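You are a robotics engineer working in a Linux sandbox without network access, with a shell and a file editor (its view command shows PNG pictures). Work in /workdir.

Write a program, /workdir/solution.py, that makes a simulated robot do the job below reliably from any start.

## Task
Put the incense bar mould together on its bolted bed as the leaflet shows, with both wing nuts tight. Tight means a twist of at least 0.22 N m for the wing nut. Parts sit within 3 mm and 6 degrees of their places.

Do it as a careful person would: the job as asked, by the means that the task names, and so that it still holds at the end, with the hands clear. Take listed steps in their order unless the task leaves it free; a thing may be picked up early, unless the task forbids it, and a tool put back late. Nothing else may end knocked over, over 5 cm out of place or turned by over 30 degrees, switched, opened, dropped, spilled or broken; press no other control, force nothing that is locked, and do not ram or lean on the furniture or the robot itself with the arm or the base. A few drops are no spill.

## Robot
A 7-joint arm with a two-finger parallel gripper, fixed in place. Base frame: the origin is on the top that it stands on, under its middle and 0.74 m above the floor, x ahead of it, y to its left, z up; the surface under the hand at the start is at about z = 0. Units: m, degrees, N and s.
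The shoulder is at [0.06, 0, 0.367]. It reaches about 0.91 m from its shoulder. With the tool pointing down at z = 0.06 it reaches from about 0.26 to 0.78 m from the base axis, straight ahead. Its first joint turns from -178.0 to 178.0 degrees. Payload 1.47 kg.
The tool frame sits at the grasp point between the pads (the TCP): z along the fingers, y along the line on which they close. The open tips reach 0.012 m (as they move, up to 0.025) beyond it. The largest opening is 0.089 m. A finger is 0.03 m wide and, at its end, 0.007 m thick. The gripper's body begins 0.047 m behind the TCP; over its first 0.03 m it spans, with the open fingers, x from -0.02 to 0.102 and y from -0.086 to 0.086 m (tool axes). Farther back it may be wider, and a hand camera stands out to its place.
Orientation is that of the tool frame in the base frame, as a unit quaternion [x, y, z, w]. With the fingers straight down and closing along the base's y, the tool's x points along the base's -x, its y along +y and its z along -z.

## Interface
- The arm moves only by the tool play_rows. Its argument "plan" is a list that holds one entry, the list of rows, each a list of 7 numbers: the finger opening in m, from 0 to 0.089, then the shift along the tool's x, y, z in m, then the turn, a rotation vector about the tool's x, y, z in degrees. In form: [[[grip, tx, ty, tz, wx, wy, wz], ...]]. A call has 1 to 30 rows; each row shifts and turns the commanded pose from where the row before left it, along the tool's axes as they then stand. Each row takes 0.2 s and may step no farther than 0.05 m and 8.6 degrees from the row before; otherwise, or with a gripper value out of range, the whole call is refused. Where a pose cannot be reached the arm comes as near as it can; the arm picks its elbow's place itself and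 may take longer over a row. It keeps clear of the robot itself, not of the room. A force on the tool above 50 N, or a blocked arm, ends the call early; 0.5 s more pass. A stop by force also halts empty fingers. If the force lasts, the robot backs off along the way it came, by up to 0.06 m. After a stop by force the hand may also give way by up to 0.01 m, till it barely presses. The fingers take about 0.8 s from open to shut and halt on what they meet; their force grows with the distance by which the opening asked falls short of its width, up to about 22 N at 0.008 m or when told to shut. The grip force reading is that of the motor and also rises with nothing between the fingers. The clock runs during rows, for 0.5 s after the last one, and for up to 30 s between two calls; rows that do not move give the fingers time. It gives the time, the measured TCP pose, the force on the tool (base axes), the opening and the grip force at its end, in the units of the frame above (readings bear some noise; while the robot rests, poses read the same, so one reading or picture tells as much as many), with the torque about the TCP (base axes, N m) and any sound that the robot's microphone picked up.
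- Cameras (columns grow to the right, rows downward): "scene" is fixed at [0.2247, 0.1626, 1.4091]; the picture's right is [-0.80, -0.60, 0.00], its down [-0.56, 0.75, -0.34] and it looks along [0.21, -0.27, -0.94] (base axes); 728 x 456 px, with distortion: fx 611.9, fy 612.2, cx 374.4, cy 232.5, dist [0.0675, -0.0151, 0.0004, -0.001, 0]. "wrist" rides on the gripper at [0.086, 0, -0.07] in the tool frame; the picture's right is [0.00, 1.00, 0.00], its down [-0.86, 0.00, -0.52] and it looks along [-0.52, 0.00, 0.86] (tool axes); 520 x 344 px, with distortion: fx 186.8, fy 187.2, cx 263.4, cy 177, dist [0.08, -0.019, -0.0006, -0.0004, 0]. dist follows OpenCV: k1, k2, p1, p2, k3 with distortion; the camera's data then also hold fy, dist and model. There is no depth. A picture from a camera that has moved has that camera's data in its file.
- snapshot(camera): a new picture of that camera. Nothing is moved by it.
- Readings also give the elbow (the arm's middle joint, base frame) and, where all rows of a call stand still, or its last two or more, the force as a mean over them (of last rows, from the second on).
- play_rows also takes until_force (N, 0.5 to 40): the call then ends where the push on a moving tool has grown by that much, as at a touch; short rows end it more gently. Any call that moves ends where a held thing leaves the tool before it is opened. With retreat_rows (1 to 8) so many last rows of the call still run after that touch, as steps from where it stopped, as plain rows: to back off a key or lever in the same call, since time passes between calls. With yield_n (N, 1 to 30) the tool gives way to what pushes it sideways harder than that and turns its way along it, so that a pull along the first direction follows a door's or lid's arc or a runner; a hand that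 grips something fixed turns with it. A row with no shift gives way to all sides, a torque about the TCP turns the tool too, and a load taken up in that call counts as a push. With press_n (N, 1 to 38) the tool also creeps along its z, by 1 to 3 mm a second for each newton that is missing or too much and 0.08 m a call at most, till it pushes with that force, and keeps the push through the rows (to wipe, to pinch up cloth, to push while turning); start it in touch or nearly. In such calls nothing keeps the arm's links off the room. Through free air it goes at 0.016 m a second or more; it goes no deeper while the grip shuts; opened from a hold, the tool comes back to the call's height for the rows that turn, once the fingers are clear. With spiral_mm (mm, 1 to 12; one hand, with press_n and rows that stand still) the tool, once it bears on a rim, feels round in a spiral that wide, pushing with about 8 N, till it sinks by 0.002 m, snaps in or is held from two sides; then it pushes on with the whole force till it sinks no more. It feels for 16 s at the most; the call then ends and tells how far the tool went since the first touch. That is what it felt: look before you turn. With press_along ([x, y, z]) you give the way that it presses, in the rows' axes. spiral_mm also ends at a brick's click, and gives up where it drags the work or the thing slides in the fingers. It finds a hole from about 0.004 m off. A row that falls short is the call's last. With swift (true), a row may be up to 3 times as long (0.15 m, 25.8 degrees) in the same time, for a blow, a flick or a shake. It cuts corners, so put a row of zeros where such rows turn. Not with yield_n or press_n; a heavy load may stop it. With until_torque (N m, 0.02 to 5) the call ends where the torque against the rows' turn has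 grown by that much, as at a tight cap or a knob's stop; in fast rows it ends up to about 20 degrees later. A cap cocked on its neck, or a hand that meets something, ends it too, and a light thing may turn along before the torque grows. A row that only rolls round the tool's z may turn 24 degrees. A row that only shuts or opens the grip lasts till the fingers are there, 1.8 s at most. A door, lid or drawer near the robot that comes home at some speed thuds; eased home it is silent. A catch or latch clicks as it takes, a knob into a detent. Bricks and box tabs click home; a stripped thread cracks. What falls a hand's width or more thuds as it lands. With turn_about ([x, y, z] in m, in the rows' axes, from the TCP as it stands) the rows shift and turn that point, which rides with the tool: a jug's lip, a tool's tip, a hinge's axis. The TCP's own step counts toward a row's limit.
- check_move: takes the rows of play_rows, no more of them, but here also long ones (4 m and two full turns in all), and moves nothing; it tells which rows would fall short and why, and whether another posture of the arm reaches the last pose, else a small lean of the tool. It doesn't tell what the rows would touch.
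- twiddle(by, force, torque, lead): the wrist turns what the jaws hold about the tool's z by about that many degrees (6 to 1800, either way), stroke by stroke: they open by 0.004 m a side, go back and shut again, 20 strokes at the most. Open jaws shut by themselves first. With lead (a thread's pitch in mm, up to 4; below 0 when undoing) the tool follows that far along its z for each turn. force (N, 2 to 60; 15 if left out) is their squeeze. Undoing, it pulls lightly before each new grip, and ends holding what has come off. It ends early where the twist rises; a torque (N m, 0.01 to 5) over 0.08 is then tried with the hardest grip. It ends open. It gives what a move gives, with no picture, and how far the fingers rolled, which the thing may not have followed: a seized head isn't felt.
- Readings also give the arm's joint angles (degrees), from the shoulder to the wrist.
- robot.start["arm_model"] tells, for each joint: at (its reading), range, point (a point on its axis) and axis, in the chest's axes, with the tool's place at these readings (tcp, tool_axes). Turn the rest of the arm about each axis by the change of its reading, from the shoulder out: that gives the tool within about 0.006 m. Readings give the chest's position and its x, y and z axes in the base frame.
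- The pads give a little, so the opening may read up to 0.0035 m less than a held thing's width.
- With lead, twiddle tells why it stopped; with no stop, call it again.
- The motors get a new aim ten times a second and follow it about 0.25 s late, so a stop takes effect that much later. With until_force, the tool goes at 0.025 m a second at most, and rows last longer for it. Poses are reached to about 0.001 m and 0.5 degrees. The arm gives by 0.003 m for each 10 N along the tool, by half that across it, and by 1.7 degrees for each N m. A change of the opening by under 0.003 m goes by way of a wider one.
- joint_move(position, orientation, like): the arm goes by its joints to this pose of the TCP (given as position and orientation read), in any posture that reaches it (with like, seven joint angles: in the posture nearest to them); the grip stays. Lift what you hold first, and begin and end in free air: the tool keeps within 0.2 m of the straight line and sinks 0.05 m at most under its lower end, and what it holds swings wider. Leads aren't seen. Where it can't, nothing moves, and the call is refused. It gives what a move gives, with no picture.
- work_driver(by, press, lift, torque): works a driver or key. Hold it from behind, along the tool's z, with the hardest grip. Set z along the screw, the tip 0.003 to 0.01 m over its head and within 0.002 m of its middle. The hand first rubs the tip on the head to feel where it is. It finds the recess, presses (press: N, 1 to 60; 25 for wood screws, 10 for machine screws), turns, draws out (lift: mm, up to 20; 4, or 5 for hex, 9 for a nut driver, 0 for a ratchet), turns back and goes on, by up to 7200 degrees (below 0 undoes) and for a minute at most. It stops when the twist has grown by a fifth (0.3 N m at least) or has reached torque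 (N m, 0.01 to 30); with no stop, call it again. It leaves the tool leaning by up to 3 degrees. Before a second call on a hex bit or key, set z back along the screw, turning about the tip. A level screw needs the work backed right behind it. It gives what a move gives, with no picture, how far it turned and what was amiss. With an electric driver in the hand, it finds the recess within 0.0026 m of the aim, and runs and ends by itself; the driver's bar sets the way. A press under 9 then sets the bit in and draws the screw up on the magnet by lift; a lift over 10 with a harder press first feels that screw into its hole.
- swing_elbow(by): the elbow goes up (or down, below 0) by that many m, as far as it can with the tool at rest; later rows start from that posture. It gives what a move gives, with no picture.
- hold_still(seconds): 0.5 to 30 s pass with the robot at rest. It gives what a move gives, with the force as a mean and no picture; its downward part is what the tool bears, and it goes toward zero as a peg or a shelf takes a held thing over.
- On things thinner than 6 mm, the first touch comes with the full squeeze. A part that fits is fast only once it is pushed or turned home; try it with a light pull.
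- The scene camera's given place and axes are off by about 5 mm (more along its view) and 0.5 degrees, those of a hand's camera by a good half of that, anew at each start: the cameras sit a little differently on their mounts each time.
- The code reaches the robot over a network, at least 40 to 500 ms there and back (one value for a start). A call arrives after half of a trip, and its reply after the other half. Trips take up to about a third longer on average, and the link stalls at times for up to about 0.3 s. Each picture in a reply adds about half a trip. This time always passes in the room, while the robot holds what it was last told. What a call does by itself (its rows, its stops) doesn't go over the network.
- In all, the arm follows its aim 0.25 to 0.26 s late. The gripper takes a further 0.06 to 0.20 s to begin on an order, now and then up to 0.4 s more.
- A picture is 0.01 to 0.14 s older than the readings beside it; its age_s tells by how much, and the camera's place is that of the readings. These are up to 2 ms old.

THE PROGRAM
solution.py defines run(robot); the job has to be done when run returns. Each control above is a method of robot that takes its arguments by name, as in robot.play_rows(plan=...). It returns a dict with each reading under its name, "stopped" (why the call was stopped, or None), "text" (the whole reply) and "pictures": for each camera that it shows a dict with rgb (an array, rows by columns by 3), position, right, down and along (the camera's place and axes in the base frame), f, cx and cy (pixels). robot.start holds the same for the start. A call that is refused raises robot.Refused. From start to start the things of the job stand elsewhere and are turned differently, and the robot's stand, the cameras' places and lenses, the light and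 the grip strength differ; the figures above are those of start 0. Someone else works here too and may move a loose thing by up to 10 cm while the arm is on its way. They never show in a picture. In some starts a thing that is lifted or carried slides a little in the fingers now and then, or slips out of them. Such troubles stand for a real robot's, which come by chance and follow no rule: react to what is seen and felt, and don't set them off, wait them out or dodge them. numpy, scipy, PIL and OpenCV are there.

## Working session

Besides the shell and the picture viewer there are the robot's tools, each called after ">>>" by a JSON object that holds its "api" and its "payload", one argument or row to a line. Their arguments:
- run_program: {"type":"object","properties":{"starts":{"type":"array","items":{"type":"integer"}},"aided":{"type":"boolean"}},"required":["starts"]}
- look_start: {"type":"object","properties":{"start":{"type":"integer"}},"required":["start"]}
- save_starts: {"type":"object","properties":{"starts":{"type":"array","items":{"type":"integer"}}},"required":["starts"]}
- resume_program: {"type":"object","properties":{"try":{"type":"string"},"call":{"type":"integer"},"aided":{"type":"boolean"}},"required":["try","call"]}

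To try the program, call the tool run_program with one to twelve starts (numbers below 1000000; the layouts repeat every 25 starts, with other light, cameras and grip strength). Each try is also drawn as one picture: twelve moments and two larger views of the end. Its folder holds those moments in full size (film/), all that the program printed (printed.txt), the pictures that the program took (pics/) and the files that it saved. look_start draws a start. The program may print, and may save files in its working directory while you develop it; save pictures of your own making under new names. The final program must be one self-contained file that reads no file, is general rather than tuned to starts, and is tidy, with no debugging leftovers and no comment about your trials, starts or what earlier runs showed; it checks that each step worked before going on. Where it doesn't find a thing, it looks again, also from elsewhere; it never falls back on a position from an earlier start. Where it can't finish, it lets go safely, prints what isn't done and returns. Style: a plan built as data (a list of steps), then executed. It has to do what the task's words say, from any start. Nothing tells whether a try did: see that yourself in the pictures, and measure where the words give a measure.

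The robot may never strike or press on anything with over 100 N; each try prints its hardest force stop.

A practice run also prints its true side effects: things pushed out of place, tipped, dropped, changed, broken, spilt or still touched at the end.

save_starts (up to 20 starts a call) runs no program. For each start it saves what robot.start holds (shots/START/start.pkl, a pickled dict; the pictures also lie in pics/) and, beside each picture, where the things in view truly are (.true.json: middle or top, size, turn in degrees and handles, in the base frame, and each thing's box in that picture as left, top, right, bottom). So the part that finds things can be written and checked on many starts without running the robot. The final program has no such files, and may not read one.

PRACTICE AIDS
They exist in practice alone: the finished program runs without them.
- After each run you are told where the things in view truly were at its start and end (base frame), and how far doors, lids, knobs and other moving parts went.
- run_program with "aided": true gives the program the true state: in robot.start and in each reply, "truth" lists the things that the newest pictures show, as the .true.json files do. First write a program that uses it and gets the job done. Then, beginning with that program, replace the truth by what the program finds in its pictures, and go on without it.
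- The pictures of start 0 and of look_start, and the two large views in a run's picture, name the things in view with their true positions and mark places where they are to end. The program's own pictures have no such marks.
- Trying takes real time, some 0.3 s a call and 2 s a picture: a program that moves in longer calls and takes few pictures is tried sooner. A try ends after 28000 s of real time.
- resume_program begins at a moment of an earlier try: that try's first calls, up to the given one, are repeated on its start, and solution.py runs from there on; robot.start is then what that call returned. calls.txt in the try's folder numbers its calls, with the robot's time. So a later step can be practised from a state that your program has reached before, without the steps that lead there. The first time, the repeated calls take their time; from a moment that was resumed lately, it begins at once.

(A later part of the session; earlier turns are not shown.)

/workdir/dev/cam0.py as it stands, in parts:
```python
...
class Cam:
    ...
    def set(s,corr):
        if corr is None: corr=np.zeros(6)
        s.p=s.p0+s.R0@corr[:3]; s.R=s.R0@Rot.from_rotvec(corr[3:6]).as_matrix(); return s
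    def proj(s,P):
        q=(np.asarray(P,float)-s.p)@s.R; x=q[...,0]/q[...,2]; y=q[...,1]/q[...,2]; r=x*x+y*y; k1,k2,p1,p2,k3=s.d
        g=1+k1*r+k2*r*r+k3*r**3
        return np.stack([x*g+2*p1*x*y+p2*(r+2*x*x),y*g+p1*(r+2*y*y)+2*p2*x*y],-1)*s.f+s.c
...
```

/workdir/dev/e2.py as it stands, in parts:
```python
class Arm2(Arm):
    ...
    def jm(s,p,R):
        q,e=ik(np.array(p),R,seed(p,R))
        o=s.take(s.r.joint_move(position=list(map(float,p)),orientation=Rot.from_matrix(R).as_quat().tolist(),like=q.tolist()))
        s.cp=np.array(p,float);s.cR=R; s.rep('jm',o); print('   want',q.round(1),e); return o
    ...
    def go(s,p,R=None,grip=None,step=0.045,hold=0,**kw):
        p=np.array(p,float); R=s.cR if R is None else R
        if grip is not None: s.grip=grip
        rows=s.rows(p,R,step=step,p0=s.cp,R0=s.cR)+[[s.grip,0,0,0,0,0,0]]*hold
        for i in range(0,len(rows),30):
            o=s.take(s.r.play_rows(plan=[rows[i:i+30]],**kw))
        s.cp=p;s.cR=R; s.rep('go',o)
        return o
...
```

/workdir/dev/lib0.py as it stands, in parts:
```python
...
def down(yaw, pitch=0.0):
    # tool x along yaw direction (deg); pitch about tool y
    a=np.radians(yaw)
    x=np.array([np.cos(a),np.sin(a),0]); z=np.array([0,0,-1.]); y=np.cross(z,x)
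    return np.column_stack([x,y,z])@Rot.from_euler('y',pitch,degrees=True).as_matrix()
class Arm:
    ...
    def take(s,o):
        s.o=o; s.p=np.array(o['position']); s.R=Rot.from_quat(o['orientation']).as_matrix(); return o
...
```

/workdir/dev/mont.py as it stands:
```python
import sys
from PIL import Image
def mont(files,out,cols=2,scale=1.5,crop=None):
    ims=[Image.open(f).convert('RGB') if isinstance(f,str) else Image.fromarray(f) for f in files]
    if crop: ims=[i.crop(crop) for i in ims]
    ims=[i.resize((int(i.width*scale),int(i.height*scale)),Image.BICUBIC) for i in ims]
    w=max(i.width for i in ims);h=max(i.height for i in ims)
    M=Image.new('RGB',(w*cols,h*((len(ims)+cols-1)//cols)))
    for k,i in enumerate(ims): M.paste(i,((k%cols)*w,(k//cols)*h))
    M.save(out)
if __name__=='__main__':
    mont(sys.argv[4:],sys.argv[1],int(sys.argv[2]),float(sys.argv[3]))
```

View /tmp/a.png

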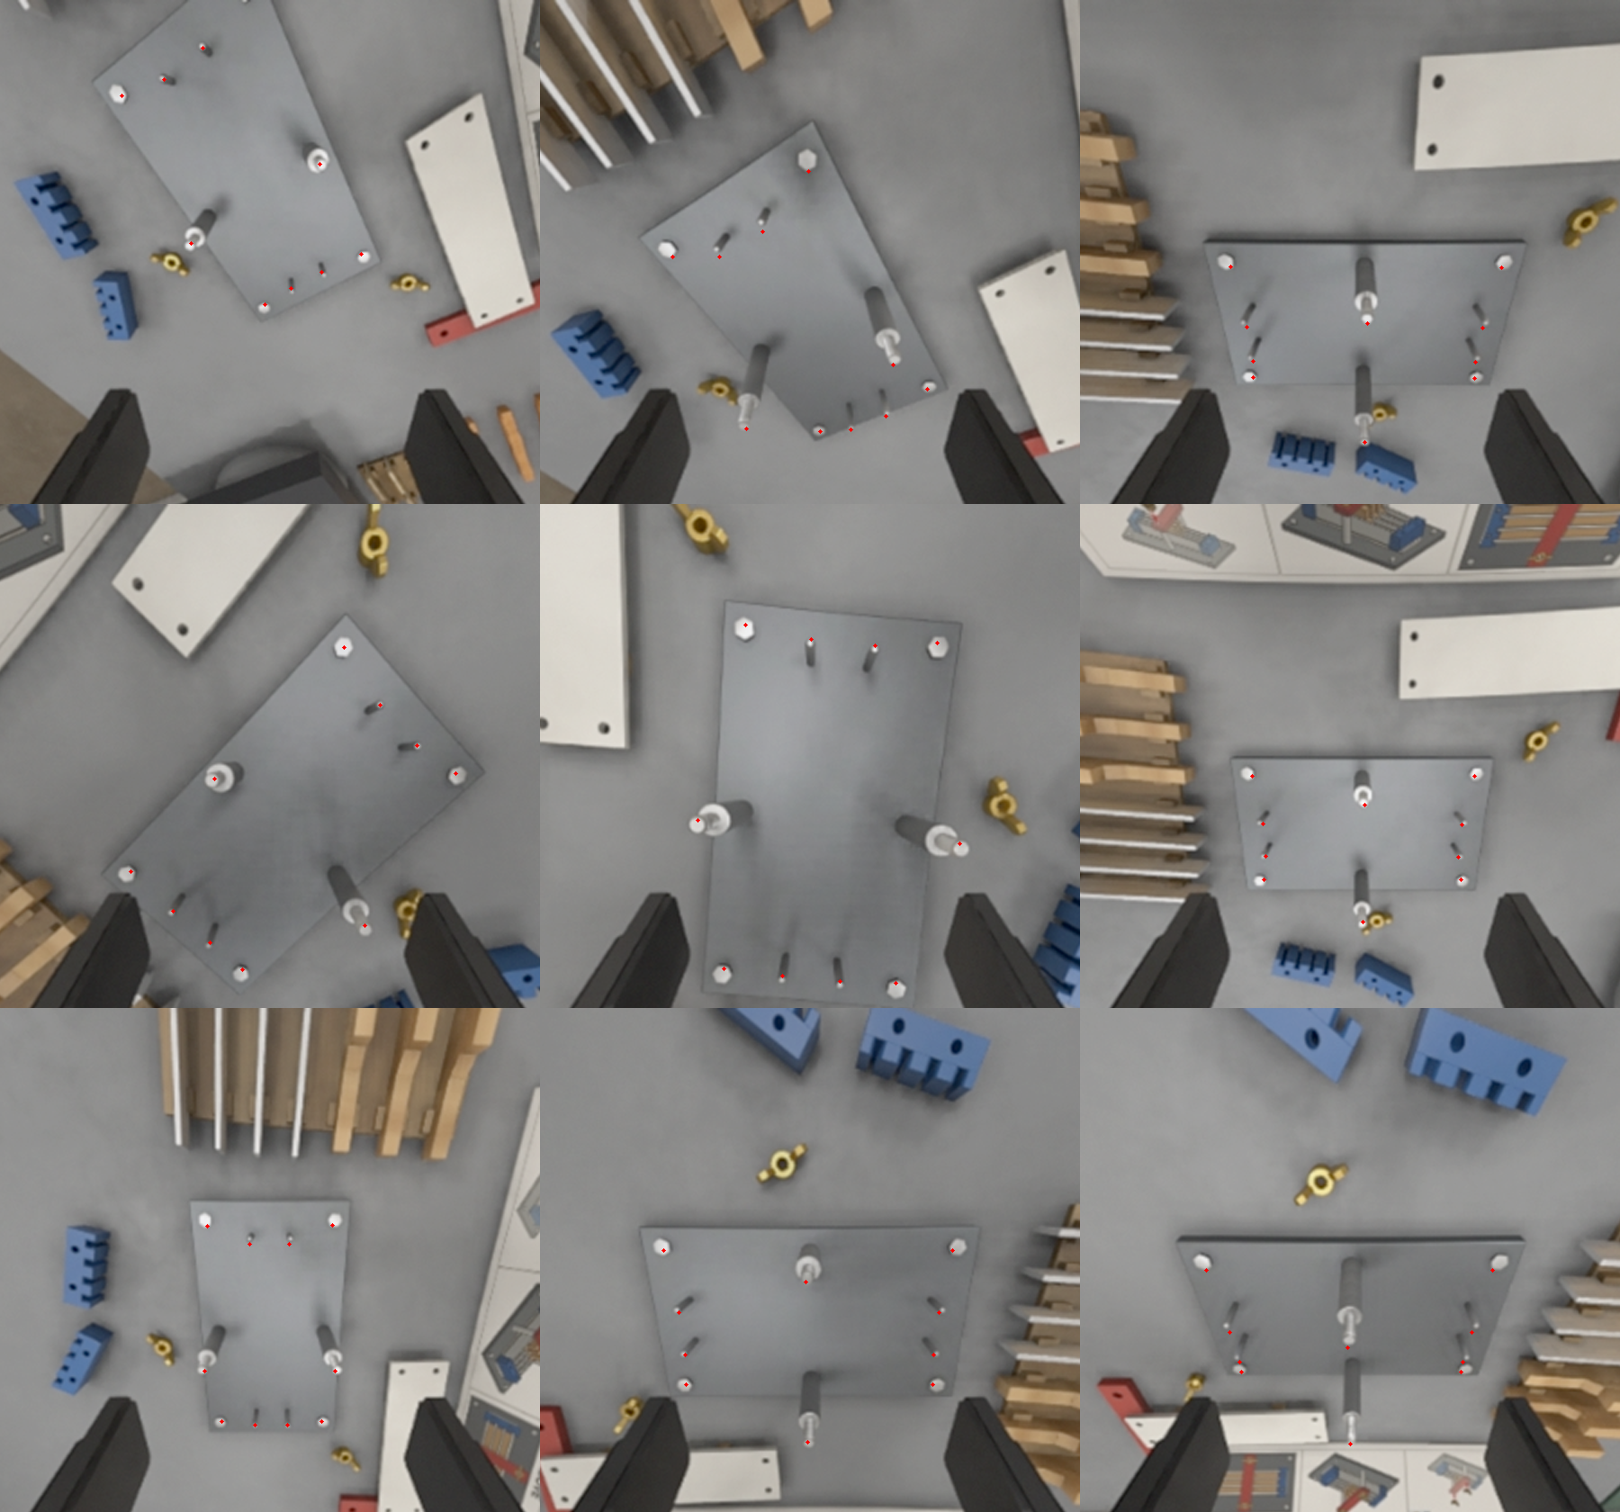

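```bash
cd /workdir; cat > dev/t5.py <<'EOF'
import sys; sys.path.insert(0,'dev')
from cam0 import *
L=pickle.load(open('runs/005_start2/log.pkl','rb'))[:17]
C=[Cam(l['pictures']['wrist']) for l in L]
X=np.array([[540,-163.5,22],[540,-277,22],[327,-164,22],[327,-277,22],[527.5,-237,49],[527.5,-203.5,49],[341,-237,49],[341,-203.5,49],[433.8,-273.4,104],[433.8,-167.6,104]])/1000
rad=[6.5]*4+[1.5]*4+[3.5]*2
def blob(c,P,r,search):
    u=c.proj(P); d=np.linalg.norm(P-c.p); rp=max(1.,r/1000/d*187)
    g=c.rgb.astype(np.float32).mean(2)
    if not(10<u[0]<510 and 10<u[1]<330): return
    D=cv2.GaussianBlur(g,(0,0),rp*.7)-cv2.GaussianBlur(g,(0,0),rp*1.6)
    x,y=np.round(u).astype(int);s=search
    w=D[y-s:y+s+1,x-s:x+s+1];j,i=np.unravel_index(w.argmax(),w.shape)
    if i in(0,2*s) or j in (0,2*s) or w[j,i]<3: return
    dx=.5*(w[j,i-1]-w[j,i+1])/(w[j,i-1]-2*w[j,i]+w[j,i+1]);dy=.5*(w[j-1,i]-w[j+1,i])/(w[j-1,i]-2*w[j,i]+w[j+1,i])
    return np.array([x-s+i+dx,y-s+j+dy])
for mode in ('cam','tcp'):
  if mode=='tcp':
    for c,l in zip(C,L):
        R=Rot.from_quat(l['pose']['orientation']).as_matrix(); c.p0=np.array(l['pose']['position'])+R@[.086,0,-.07]
        c.R0=R@np.array([[0,1,0],[-.8563,0,-.5165],[-.5165,0,.8563]]).T
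  corr=np.zeros(8);Y=X.copy()
  for s in (7,4,3):
    for c in C:c.set(corr)
    ob=[(i,k,blob(c,Y[k],rad[k],s)) for i,c in enumerate(C) for k in range(8)]
    ob=[o for o in ob if o[2] is not None]
    def res(v):
        for c in C:c.set(v[:6])
        Z=v[8:].reshape(-1,3)
        return np.r_[np.concatenate([C[i].proj(Z[k])-u for i,k,u in ob]),v[:3]/.003*.3,v[3:6]/.005*.3]
    r=least_squares(res,np.r_[corr,Y[:8].ravel()],loss='soft_l1',f_scale=.3,x_scale=.001);corr=r.x[:8];Y[:8]=r.x[8:].reshape(-1,3)
  e=r.fun[:-6].reshape(-1,2)
  print(mode,len(ob),'med',np.median(np.abs(e)),corr[:3]*1000,np.degrees(corr[3:6]));print(Y[:8]*1000)
  for i in range(17): print(i,np.median(e[[o[0]==i for o in ob]],0).round(2),end=' ')
  print()
EOF
python3 dev/t5.py
```

```text
cam 131 med 0.08702465671552773 [-0.1934 -1.3996 -0.7164] [ 0.3466  0.0513 -0.0736]
[[ 547.2803 -158.9563   15.705 ]
 [ 547.6675 -280.1126   15.6961]
 [ 321.3089 -159.7789   14.2821]
 [ 321.0107 -280.9345   14.4036]
 [ 533.6004 -237.8137   40.0583]
 [ 533.5415 -201.7251   40.0196]
 [ 335.3025 -238.2624   39.7008]
 [ 335.2965 -202.1393   39.7539]]
0 [-0.01  0.02] 1 [ 0.03 -0.03] 2 [-0.04 -0.06] 3 [0.04 0.02] 4 [0.11 0.03] 5 [ 0.03 -0.06] 6 [-0.04 -0.05] 7 [-0.02  0.05] 8 [-0.11  0.08] 9 [ 0.04 -0.01] 10 [ 0.11 -0.03] 11 [-0.23  0.01] 12 [ 0.12 -0.06] 13 [-0.17  0.18] 14 [-0.07 -0.06] 15 [0.12 0.03] 16 [-0.06 -0.07] 
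tcp 131 med 0.12374165564231987 [-0.5853 -1.5015 -0.5344] [ 0.3429  0.1523 -0.1655]
[[ 547.6017 -158.8683   16.0868]
 [ 548.0394 -279.8417   16.1237]
 [ 322.0822 -159.8913   14.9637]
 [ 321.8816 -280.7958   15.1085]
 [ 534.0572 -237.6244   40.3839]
 [ 533.9567 -201.592    40.3649]
 [ 336.1576 -238.2122   40.3852]
 [ 336.135  -202.1767   40.4495]]
0 [-0.18 -0.06] 1 [ 0.02 -0.26] 2 [0.1  0.24] 3 [0.17 0.21] 4 [ 0.02 -0.04] 5 [-0.02  0.11] 6 [ 0.12 -0.18] 7 [ 0.11 -0.09] 8 [-0.14  0.15] 9 [-0.02 -0.13] 10 [ 0.01 -0.03] 11 [-0.05 -0.01] 12 [-0.09  0.14] 13 [-0.14 -0.  ] 14 [-0.11 -0.17] 15 [0.03 0.24] 16 [ 0.13 -0.12] 
```

```bash
cd /workdir; cat >> dev/cam0.py <<'EOF'
def rect(c,O,ex,ey,xr,yr,k=6,grid=10,gam=.7):
    # plane picture, k px per mm; y up
    xs=np.arange(xr[0]*k,xr[1]*k)/k; ys=np.arange(yr[1]*k,yr[0]*k,-1)/k
    P=np.array(O)+(xs[None,:,None]*np.array(ex)+ys[:,None,None]*np.array(ey))/1000
    u=c.proj(P).astype(np.float32)
    im=cv2.remap((255*(c.rgb/255.)**gam).astype(np.uint8),u[...,0],u[...,1],cv2.INTER_CUBIC)
    if grid:
        for x in range(int(np.ceil(xr[0]/grid))*grid,xr[1],grid):
            for y in range(int(np.ceil(yr[0]/grid))*grid,yr[1],grid):
                cv2.drawMarker(im,(int((x-xr[0])*k),int((yr[1]-y)*k)),(255,0,0) if x and y else (0,255,0),cv2.MARKER_CROSS,5,1)
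    return im
def ax(yaw):
    a=np.radians(yaw);return np.array([np.cos(a),np.sin(a),0]),np.array([-np.sin(a),np.cos(a),0]),np.array([0,0,1.])
EOF
cat > dev/t6.py <<'EOF'
import sys; sys.path.insert(0,'dev')
from cam0 import *
from mont import mont
L=pickle.load(open('runs/005_start2/log.pkl','rb'))
corr=np.r_[np.array([-0.1934,-1.3996,-0.7164])/1000,np.radians([0.3466,0.0513,-0.0736])]
C=[Cam(l['pictures']['wrist'],corr) for l in L]
ex,ey,ez=ax(175)
ims=[]
for i in (28,29,30): ims.append(cv2.resize((255*(C[i].rgb/255.)**.7).astype(np.uint8),None,fx=1.5,fy=1.5,interpolation=cv2.INTER_CUBIC))
ims.append(np.vstack([rect(C[29],np.array([.684,-.286,.008])+ey*.0065,ex,ez,(-95,95),(-10,55),4),rect(C[30],np.array([.684,-.286,.008])-ey*.0065,ex,ez,(-95,95),(-10,55),4)]))
mont(ims,'/tmp/a.png',2,1)
EOF
python3 dev/t6.py
```

```text
(no output)
```

View /tmp/a.png

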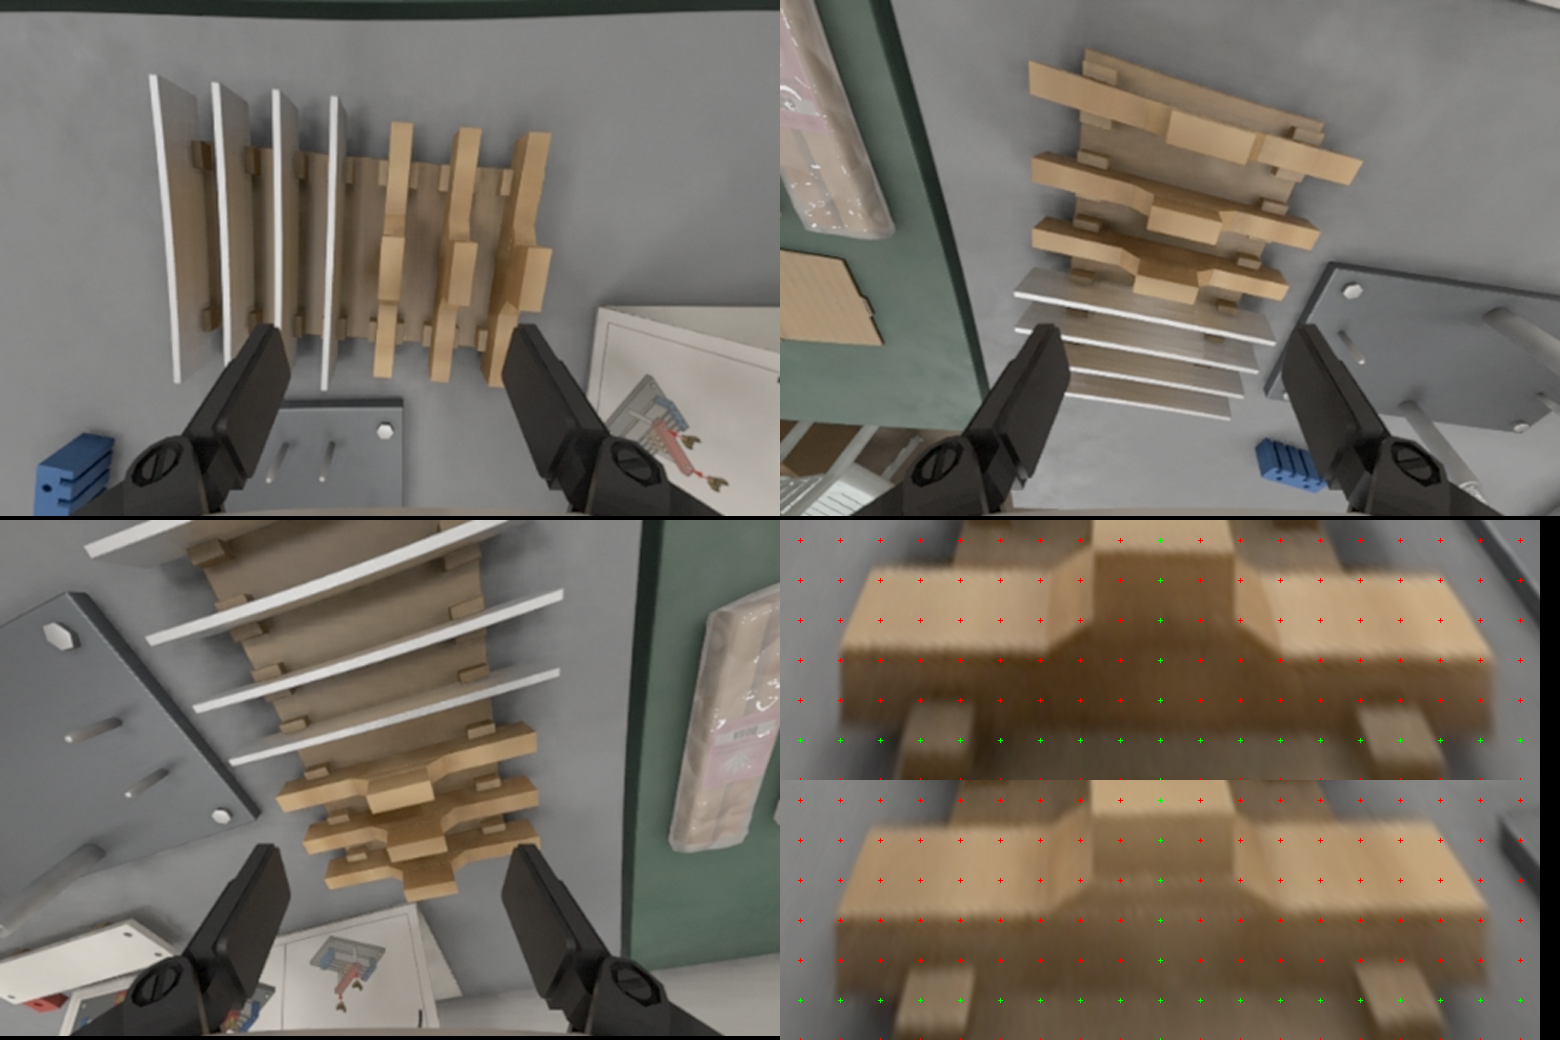

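```bash
cd /workdir; cat > dev/t6.py <<'EOF'
import sys; sys.path.insert(0,'dev')
from cam0 import *
from mont import mont
L=pickle.load(open('runs/005_start2/log.pkl','rb'))
L4=pickle.load(open('runs/004_start2/log.pkl','rb'))
corr=np.r_[np.array([-0.1934,-1.3996,-0.7164])/1000,np.radians([0.3466,0.0513,-0.0736])]
C=[Cam(l['pictures']['wrist'],corr) for l in L]; C4=[Cam(l['pictures']['wrist'],corr) for l in L4[:-1]]
ex,ey,ez=ax(0.15); O=np.array([.4344,-.220,0])
def side(c,P,xr,yr,k,g=5):
    d=P-c.p; d[2]=0; d/=np.linalg.norm(d); return rect(c,P,np.cross(d,ez),ez,xr,yr,k,g)
r1=[side(c,O+ey*s*.056,(-15,15),(0,110),6) for c,s in ((C[16],1),(C[16],-1),(C[7],1),(C[7],-1),(C4[1],1),(C4[1],-1))]
r1+=[side(C[30],O+ex*.099+ey*.018,(-15,15),(0,110),6),side(C4[11],O-ex*.099-ey*.018,(-15,15),(0,110),6)]
e1,e2,_=ax(74)
r2=[rect(C[i],[.504,-.043,.03],e1,e2,(-20,20),(-42,42),7,2*5) for i in (23,24,25)]
r2.append(rect(C[26],[.504,-.043,0]-e1*.012,e2,ez,(-42,42),(-20,64),7,10))
A=np.hstack(r1);B=np.hstack(r2)
mont([A,B],'/tmp/a.png',1,1)
EOF
python3 dev/t6.py
```

```text
(no output)
```

View /tmp/a.png

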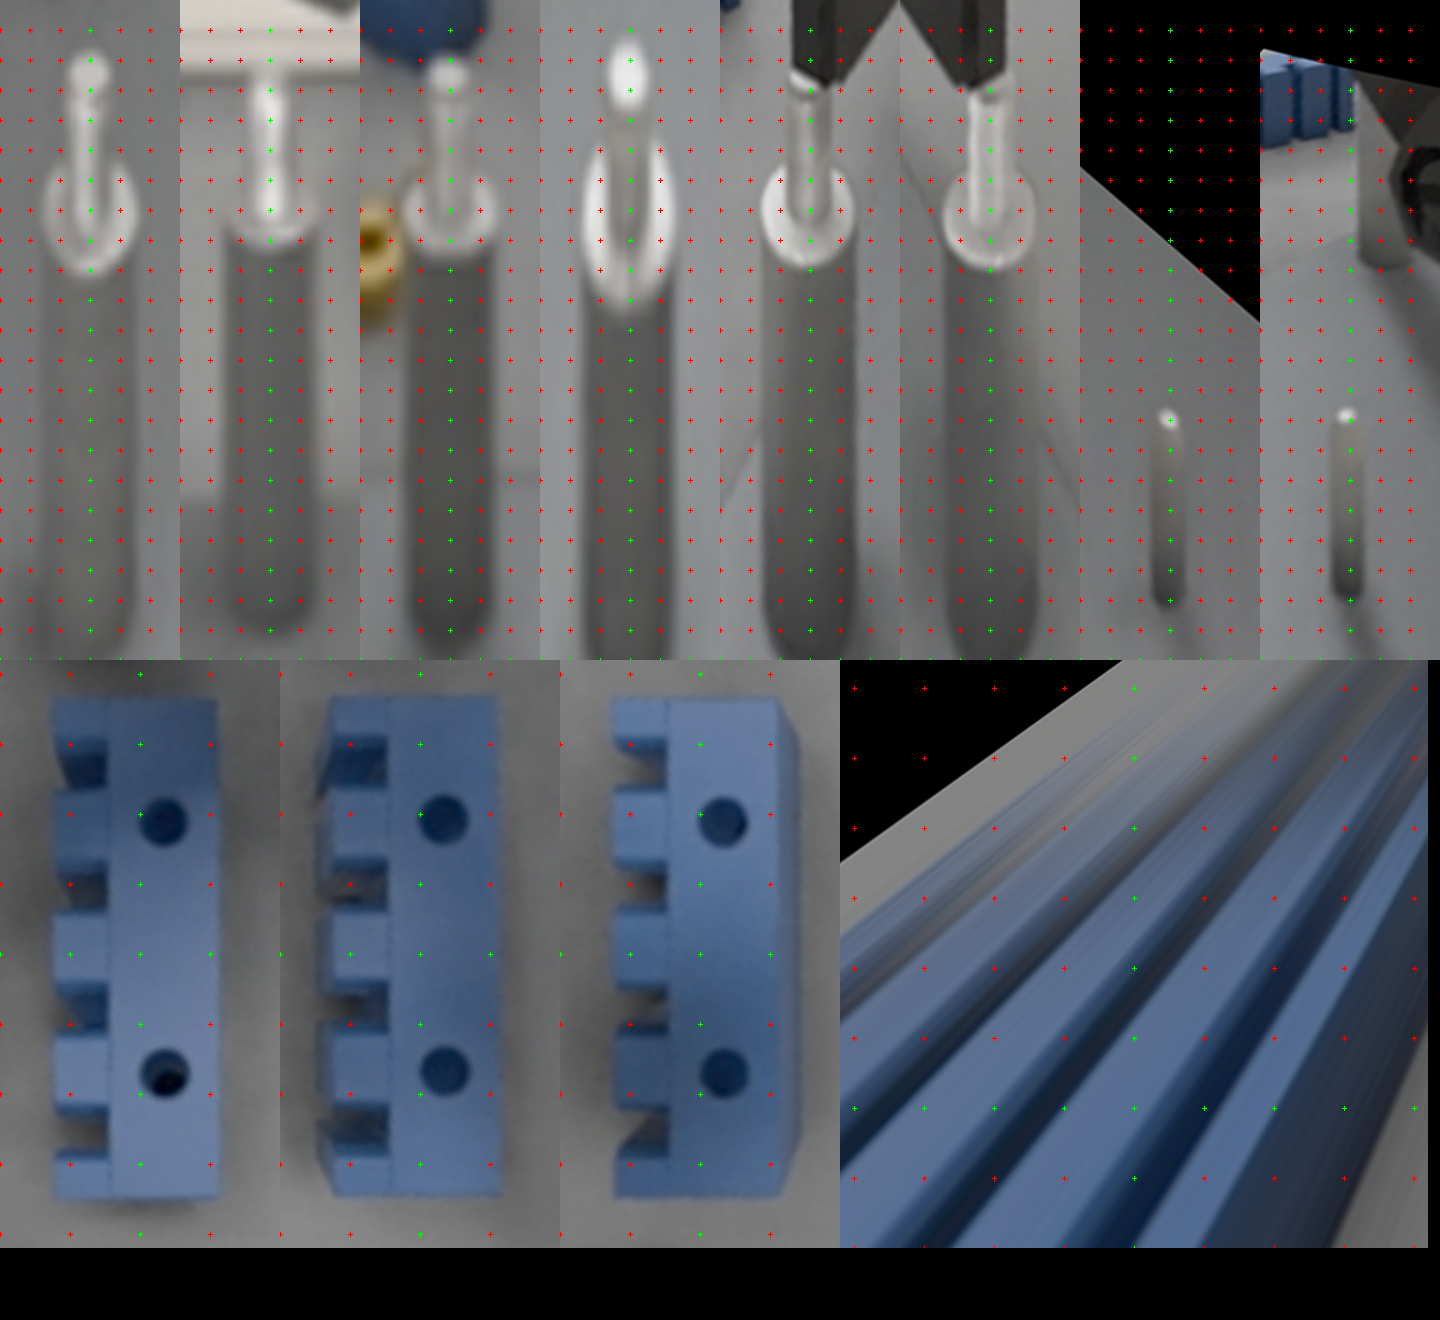

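```bash
cd /workdir; cat > dev/t6.py <<'EOF'
import sys; sys.path.insert(0,'dev')
from cam0 import *
from mont import mont
L=pickle.load(open('runs/005_start2/log.pkl','rb'))
L4=pickle.load(open('runs/004_start2/log.pkl','rb'))
corr=np.r_[np.array([-0.1934,-1.3996,-0.7164])/1000,np.radians([0.3466,0.0513,-0.0736])]
C=[Cam(l['pictures']['wrist'],corr) for l in L]; C4=[Cam(l['pictures']['wrist'],corr) for l in L4[:-1]]
e1,e2,ez=ax(-2)
a=rect(C4[11],[.182,-.381,.012],e2,e1,(-80,80),(-20,20),5)
e1,e2,ez=ax(-178)
b=rect(C4[11],[.292,-.383,.02],e1,e2,(-120,120),(-36,36),5)
e1,e2,ez=ax(-149)
n=[rect(C4[6],[.416,-.102,z],e1,e2,(-25,25),(-15,15),8,5) for z in (.01,.022)]
e1,e2,ez=ax(-151)
n+=[rect(C[i],[.485,-.106,0],e1,ez,(-25,25),(-3,27),8,5) for i in (26,27)]
M=np.zeros((1250,1600,3),np.uint8)
M[:200,:800]=a;M[200:560,:1200]=b;M[560:800]=np.hstack(n)
M[800:1250,:680]=cv2.resize(C4[14].rgb[140:344,110:420],(680,450),interpolation=cv2.INTER_CUBIC)
M[800:1250,680:1130]=cv2.resize(C4[6].rgb[10:130,130:250],(450,450),interpolation=cv2.INTER_CUBIC)
M[800:1250,1130:1580]=cv2.resize(C[26].rgb[145:225,325:405],(450,450),interpolation=cv2.INTER_CUBIC)
mont([M],'/tmp/a.png',1,1)
EOF
python3 dev/t6.py
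```

```text
(no output)
```

View /tmp/a.png

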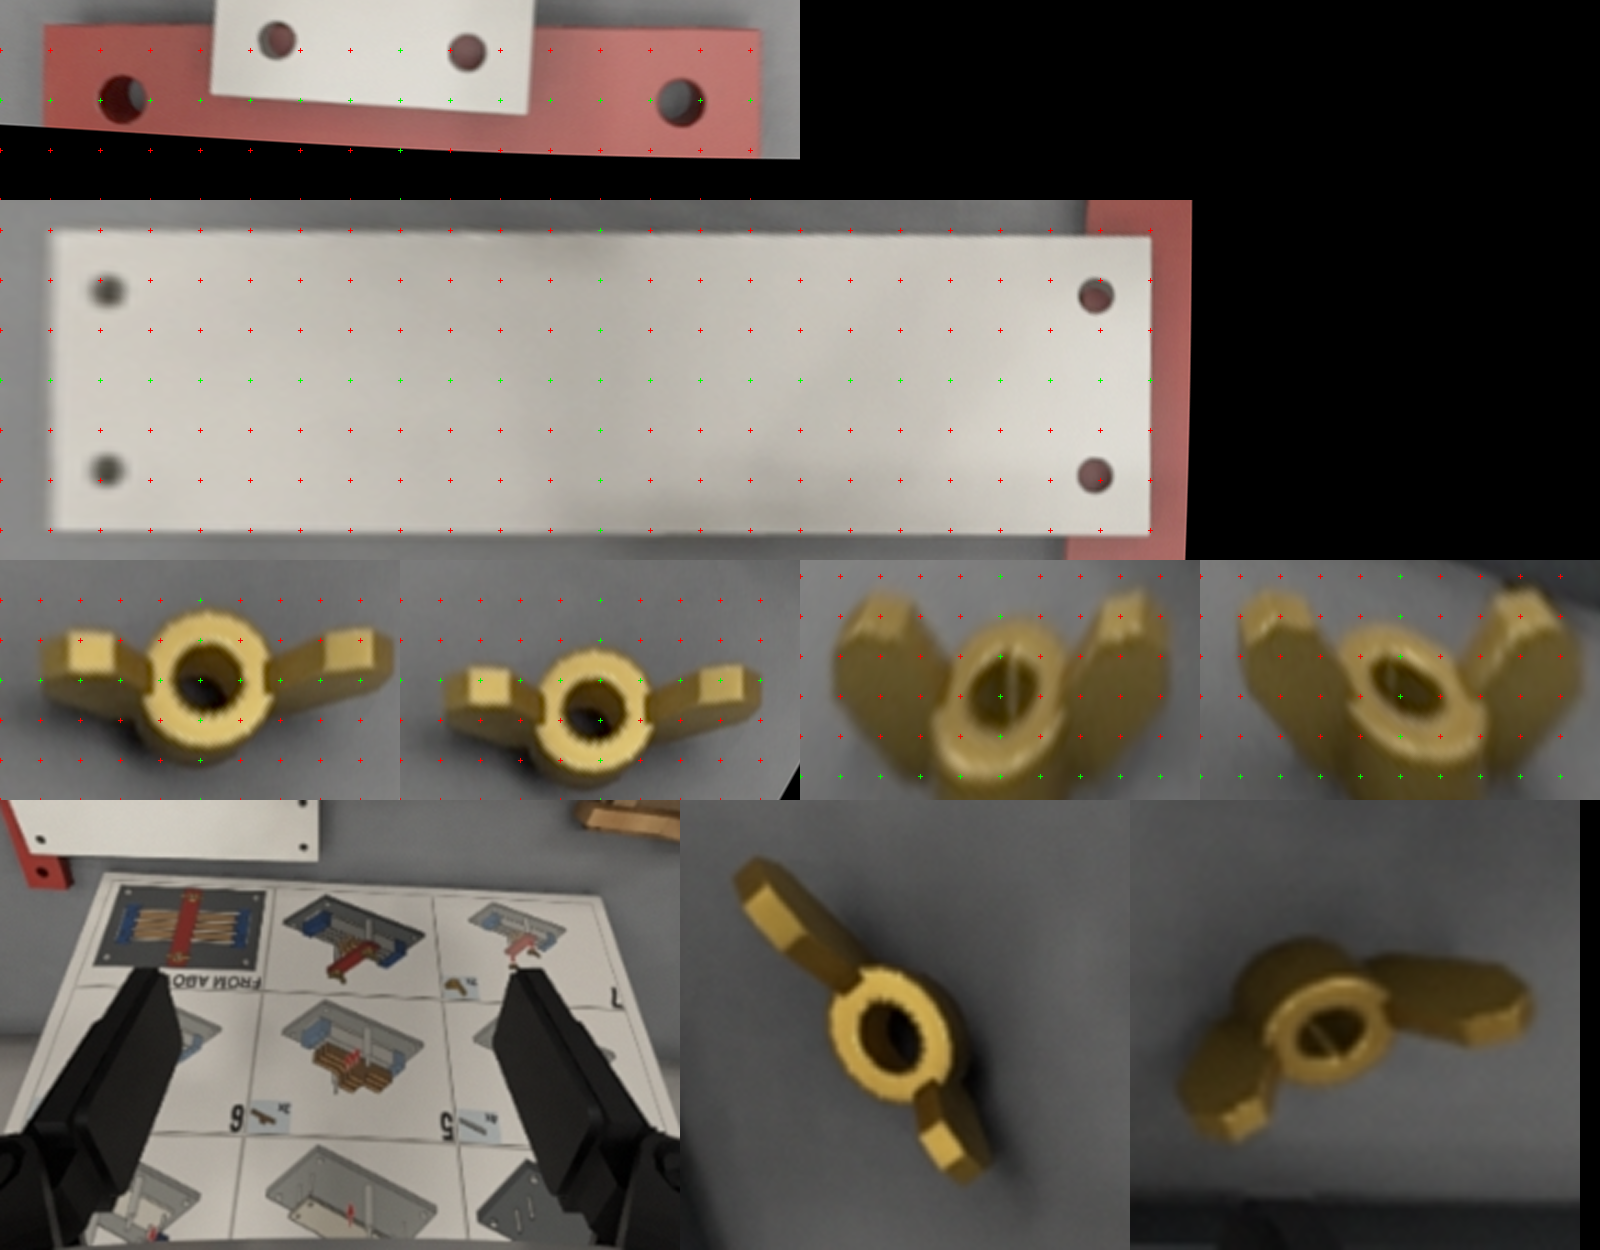

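```bash
cd /workdir; cat > dev/t7.py <<'EOF'
import sys; sys.path.insert(0,'dev')
from cam0 import *
L=pickle.load(open('runs/005_start2/log.pkl','rb'))
C=[Cam(l['pictures']['wrist']) for l in L]
M=Rot.from_matrix([Rot.from_quat(l['pose']['orientation']).as_matrix().T@c.R0 for l,c in zip(L,C)]).mean().as_matrix(); print(M)
A=[];b=[]
for l,c in zip(L,C):
    R=c.R0@M.T; A.append(np.c_[R,np.eye(3)]); b.append(c.p0-l['pose']['position'])
A=np.vstack(A);b=np.concatenate(b);x=np.linalg.lstsq(A,b,rcond=None)[0];print(x*1000);print((A@x-b).reshape(-1,3).std(0)*1000)
print(np.degrees([Rot.from_matrix(c.R0@M.T@Rot.from_quat(l['pose']['orientation']).as_matrix().T).as_rotvec() for l,c in zip(L,C)]).std(0))
EOF
python3 dev/t7.py
cat > dev/e3.py <<'EOF'
def run(robot):
    A=Arm2(robot)
    A.jm([0.43,-0.22,0.28],down(0))
    def st(d,hold=1,**kw):
        p0=A.p.copy(); p=A.cp+np.array(d)/1000
        rows=A.rows(p,A.cR,p0=A.cp,R0=A.cR)+[[A.grip,0,0,0,0,0,0]]*hold
        o=A.take(robot.play_rows(plan=[rows],**kw)); A.cp=p
        print(d,'moved',np.round((A.p-p0)*1000,1),'err',np.round((A.p-A.cp)*1000,1),o['orientation'],o['joint angles'],o['stopped'])
    A.go([0.50,-0.22,0.14],hold=2)
    for ax in range(3):
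        for s in (1,-1,1):
            for k in range(5):
                d=[0,0,0];d[ax]=.5*s; st(d)
    for k in range(3): st([0,0,-10])
    for k in range(3): st([0,0,-5],0,until_force=5)
    for k in range(2): st([0,0,30])
    st([0,0,-45],0,until_force=5)
    st([0,0,45]);st([0,0,-45]);st([0,0,0],10)
    print(robot.check_move(plan=[[[0.05,0.5,0,0,0,0,0]]]))
    print(robot.swing_elbow(by=0.1)['text'])
EOF
sed -n '1,/^def run/p' dev/e2.py | head -n -1 > dev/arm2.py
cat dev/lib0.py dev/kin.py dev/arm2.py dev/e3.py > solution.py
```

```text
[[ 0.001  -0.8563 -0.5166]
 [ 1.      0.0008  0.0005]
 [ 0.     -0.5166  0.8563]]
[ 86.2512  -0.0023 -69.9487  -0.7992  -0.015   -0.2218]
[0.1529 0.1426 0.1166]
[0.0514 0.0462 0.0415]
```

>>> {"api": "run_program", "payload": {
  "starts": [2]
}}

```text
start 2: the program ran to its end; ended at 64 s after 61 calls; force stops 0; side effects: none; picture: runs/006_start2/film.png
truly, at the start (base frame, m): mould liner middle [0.292, -0.383, 0.017], turned -178.0 degrees; end comb middle [0.504, -0.043, 0.015], turned 74.0 degrees; end comb middle [0.406, -0.02, 0.015], turned -123.0 degrees; mould wall middle [0.694, -0.155, 0.023], turned 175.0 degrees; mould wall middle [0.692, -0.186, 0.023], turned 175.0 degrees; mould wall middle [0.689, -0.217, 0.023], turned 175.0 degrees; mould wall middle [0.687, -0.248, 0.023], turned 175.0 degrees; rammer middle [0.684, -0.286, 0.032], turned 175.0 degrees; rammer middle [0.68, -0.326, 0.032], turned 175.0 degrees; rammer middle [0.677, -0.366, 0.032], turned 175.0 degrees; press bar middle [0.182, -0.381, 0.006], turned -2.0 degrees; wing nut middle [0.416, -0.102, 0.011], turned -149.0 degrees; wing nut middle [0.267, -0.31, 0.011], turned 58.0 degrees; mould leaflet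 middle [0.435, -0.534, 0.133], turned 180.0 degrees; long divider middle [-0.06, -0.248, 0.023], turned -180.0 degrees
truly, at the end (base frame, m): mould liner middle [0.292, -0.383, 0.017], turned -178.0 degrees; end comb middle [0.504, -0.043, 0.015], turned 74.0 degrees; end comb middle [0.406, -0.02, 0.015], turned -123.0 degrees; mould wall middle [0.694, -0.155, 0.023], turned 175.0 degrees; mould wall middle [0.692, -0.186, 0.023], turned 175.0 degrees; mould wall middle [0.689, -0.217, 0.023], turned 175.0 degrees; mould wall middle [0.687, -0.248, 0.023], turned 175.0 degrees; rammer middle [0.684, -0.286, 0.032], turned 175.0 degrees; rammer middle [0.68, -0.326, 0.032], turned 175.0 degrees; rammer middle [0.677, -0.366, 0.032], turned 175.0 degrees; press bar middle [0.182, -0.381, 0.006], turned -2.0 degrees; wing nut middle [0.416, -0.102, 0.011], turned -149.0 degrees; wing nut middle [0.267, -0.31, 0.011], turned 58.0 degrees; parts rack middle [0.686, -0.26, 0.009], turned 175.0 degrees; liner rest middle [0.292, -0.383, 0.007], turned -178.0 degrees; mould leaflet middle [0.435, -0.534, 0.133], turned 180.0 degrees
2, 0.0, 35.8, -26.3] None
[0, 0, 0.5] moved [-0.5  0.2 -0.1] err [-0.6 -0.5 -0. ] [1.0, -0.001, 0.0, -0.001] [-26.6, 20.9, 0.3, 123.3, 0.0, 35.8, -26.3] None
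[0, 0, -10] moved [ 0.9  0.6 -9.4] err [0.3 0.1 0.6] [1.0, 0.0, 0.0, -0.001] [-26.5, 22.2, 0.3, 123.3, 0.0, 34.5, -26.2] None
[0, 0, -10] moved [  0.7  -0.3 -10.9] err [ 1.  -0.2 -0.3] [1.0, -0.001, 0.0, -0.001] [-26.5, 23.8, 0.3, 123.1, 0.0, 33.1, -26.2] None
[0, 0, -10] moved [-0.4 -0.1 -9.4] err [ 0.6 -0.3  0.3] [1.0, -0.001, 0.001, -0.001] [-26.5, 25.1, 0.2, 123.2, 0.1, 31.7, -26.2] None
[0, 0, -5] moved [ 0.   0.3 -5. ] err [0.6 0.  0.3] [1.0, -0.001, 0.001, -0.001] [-26.4, 25.8, 0.2, 123.2, 0.1, 31.0, -26.2] None
[0, 0, -5] moved [ 0.3 -0.2 -5.5] err [ 0.9 -0.2 -0.2] [1.0, -0.001, 0.001, -0.001] [-26.4, 26.6, 0.2, 123.1, 0.1, 30.3, -26.2] None
[0, 0, -5] moved [-0.5  0.2 -4.7] err [0.4 0.  0.1] [1.0, -0.001, 0.0, -0.001] [-26.4, 27.2, 0.2, 123.1, 0.1, 29.7, -26.2] None
[0, 0, 30] moved [-0.1  0.4 29.6] err [ 0.3  0.4 -0.3] [1.0, -0.001, 0.001, -0.001] [-26.4, 23.0, 0.2, 123.4, 0.1, 33.6, -26.2] None
[0, 0, 30] moved [ 1.1 -1.1 28.2] err [ 1.4 -0.7 -2.1] [1.0, -0.001, 0.001, -0.001] [-26.4, 19.6, 0.2, 122.7, 0.1, 37.7, -26.3] None
[0, 0, -45] moved [ -0.7  -2.5 -44.5] err [ 0.7 -3.2 -1.6] [1.0, -0.001, 0.0, -0.001] [-26.5, 25.5, 0.0, 122.9, 0.2, 31.6, -26.6] None
[0, 0, 45] moved [ 0.3  0.9 45.5] err [ 1.  -2.3 -1.1] [1.0, -0.001, 0.001, -0.001] [-26.4, 19.4, 0.0, 122.6, 0.2, 37.9, -26.5] None
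[0, 0, -45] moved [  0.2   0.1 -44.1] err [ 1.2 -2.2 -0.2] [1.0, 0.0, 0.0, -0.001] [-26.3, 25.3, -0.1, 122.9, 0.3, 31.9, -26.6] None
[0, 0, 0] moved [ 0.1 -0.2  0.1] err [ 1.3 -2.4 -0.1] [1.0, -0.001, 0.001, -0.001] [-26.3, 25.3, -0.1, 122.9, 0.3, 31.8, -26.6] None
{'stopped': None, 'text': 'would fall short: row 1 (row 1: the arm is stretched; short by 0.249 m and 0.0 degrees; no clear posture reaches the last pose from here)', 'would fall short': 'row 1 (row 1: the arm is stretched; short by 0.249 m and 0.0 degrees; no clear posture reaches the last pose from here)', 'pictures': {}}
time_s: 64.5
position: [0.5038, -0.2199, 0.1124]
orientation: [1.0, -0.001, 0.001, -0.001]
ft_force: [-1.1, -0.2, -0.3]
ft_torque: [-0.01, 0.0, -0.03]
width: 0.0889
finger_force: 0.1
joint angles: [-26.3, 25.3, -0.1, 122.9, 0.3, 31.8, -26.6]
elbow: [0.2145, -0.0757, 0.6069]
out of reach, approached as far as the arm can: row 1
chest position: [0.0001, 0.0, 0.367]
chest axes: [[1.0, 0.0, 0.0], [0.0, 1.0, 0.0], [0.0, 0.0, 1.0]]
```

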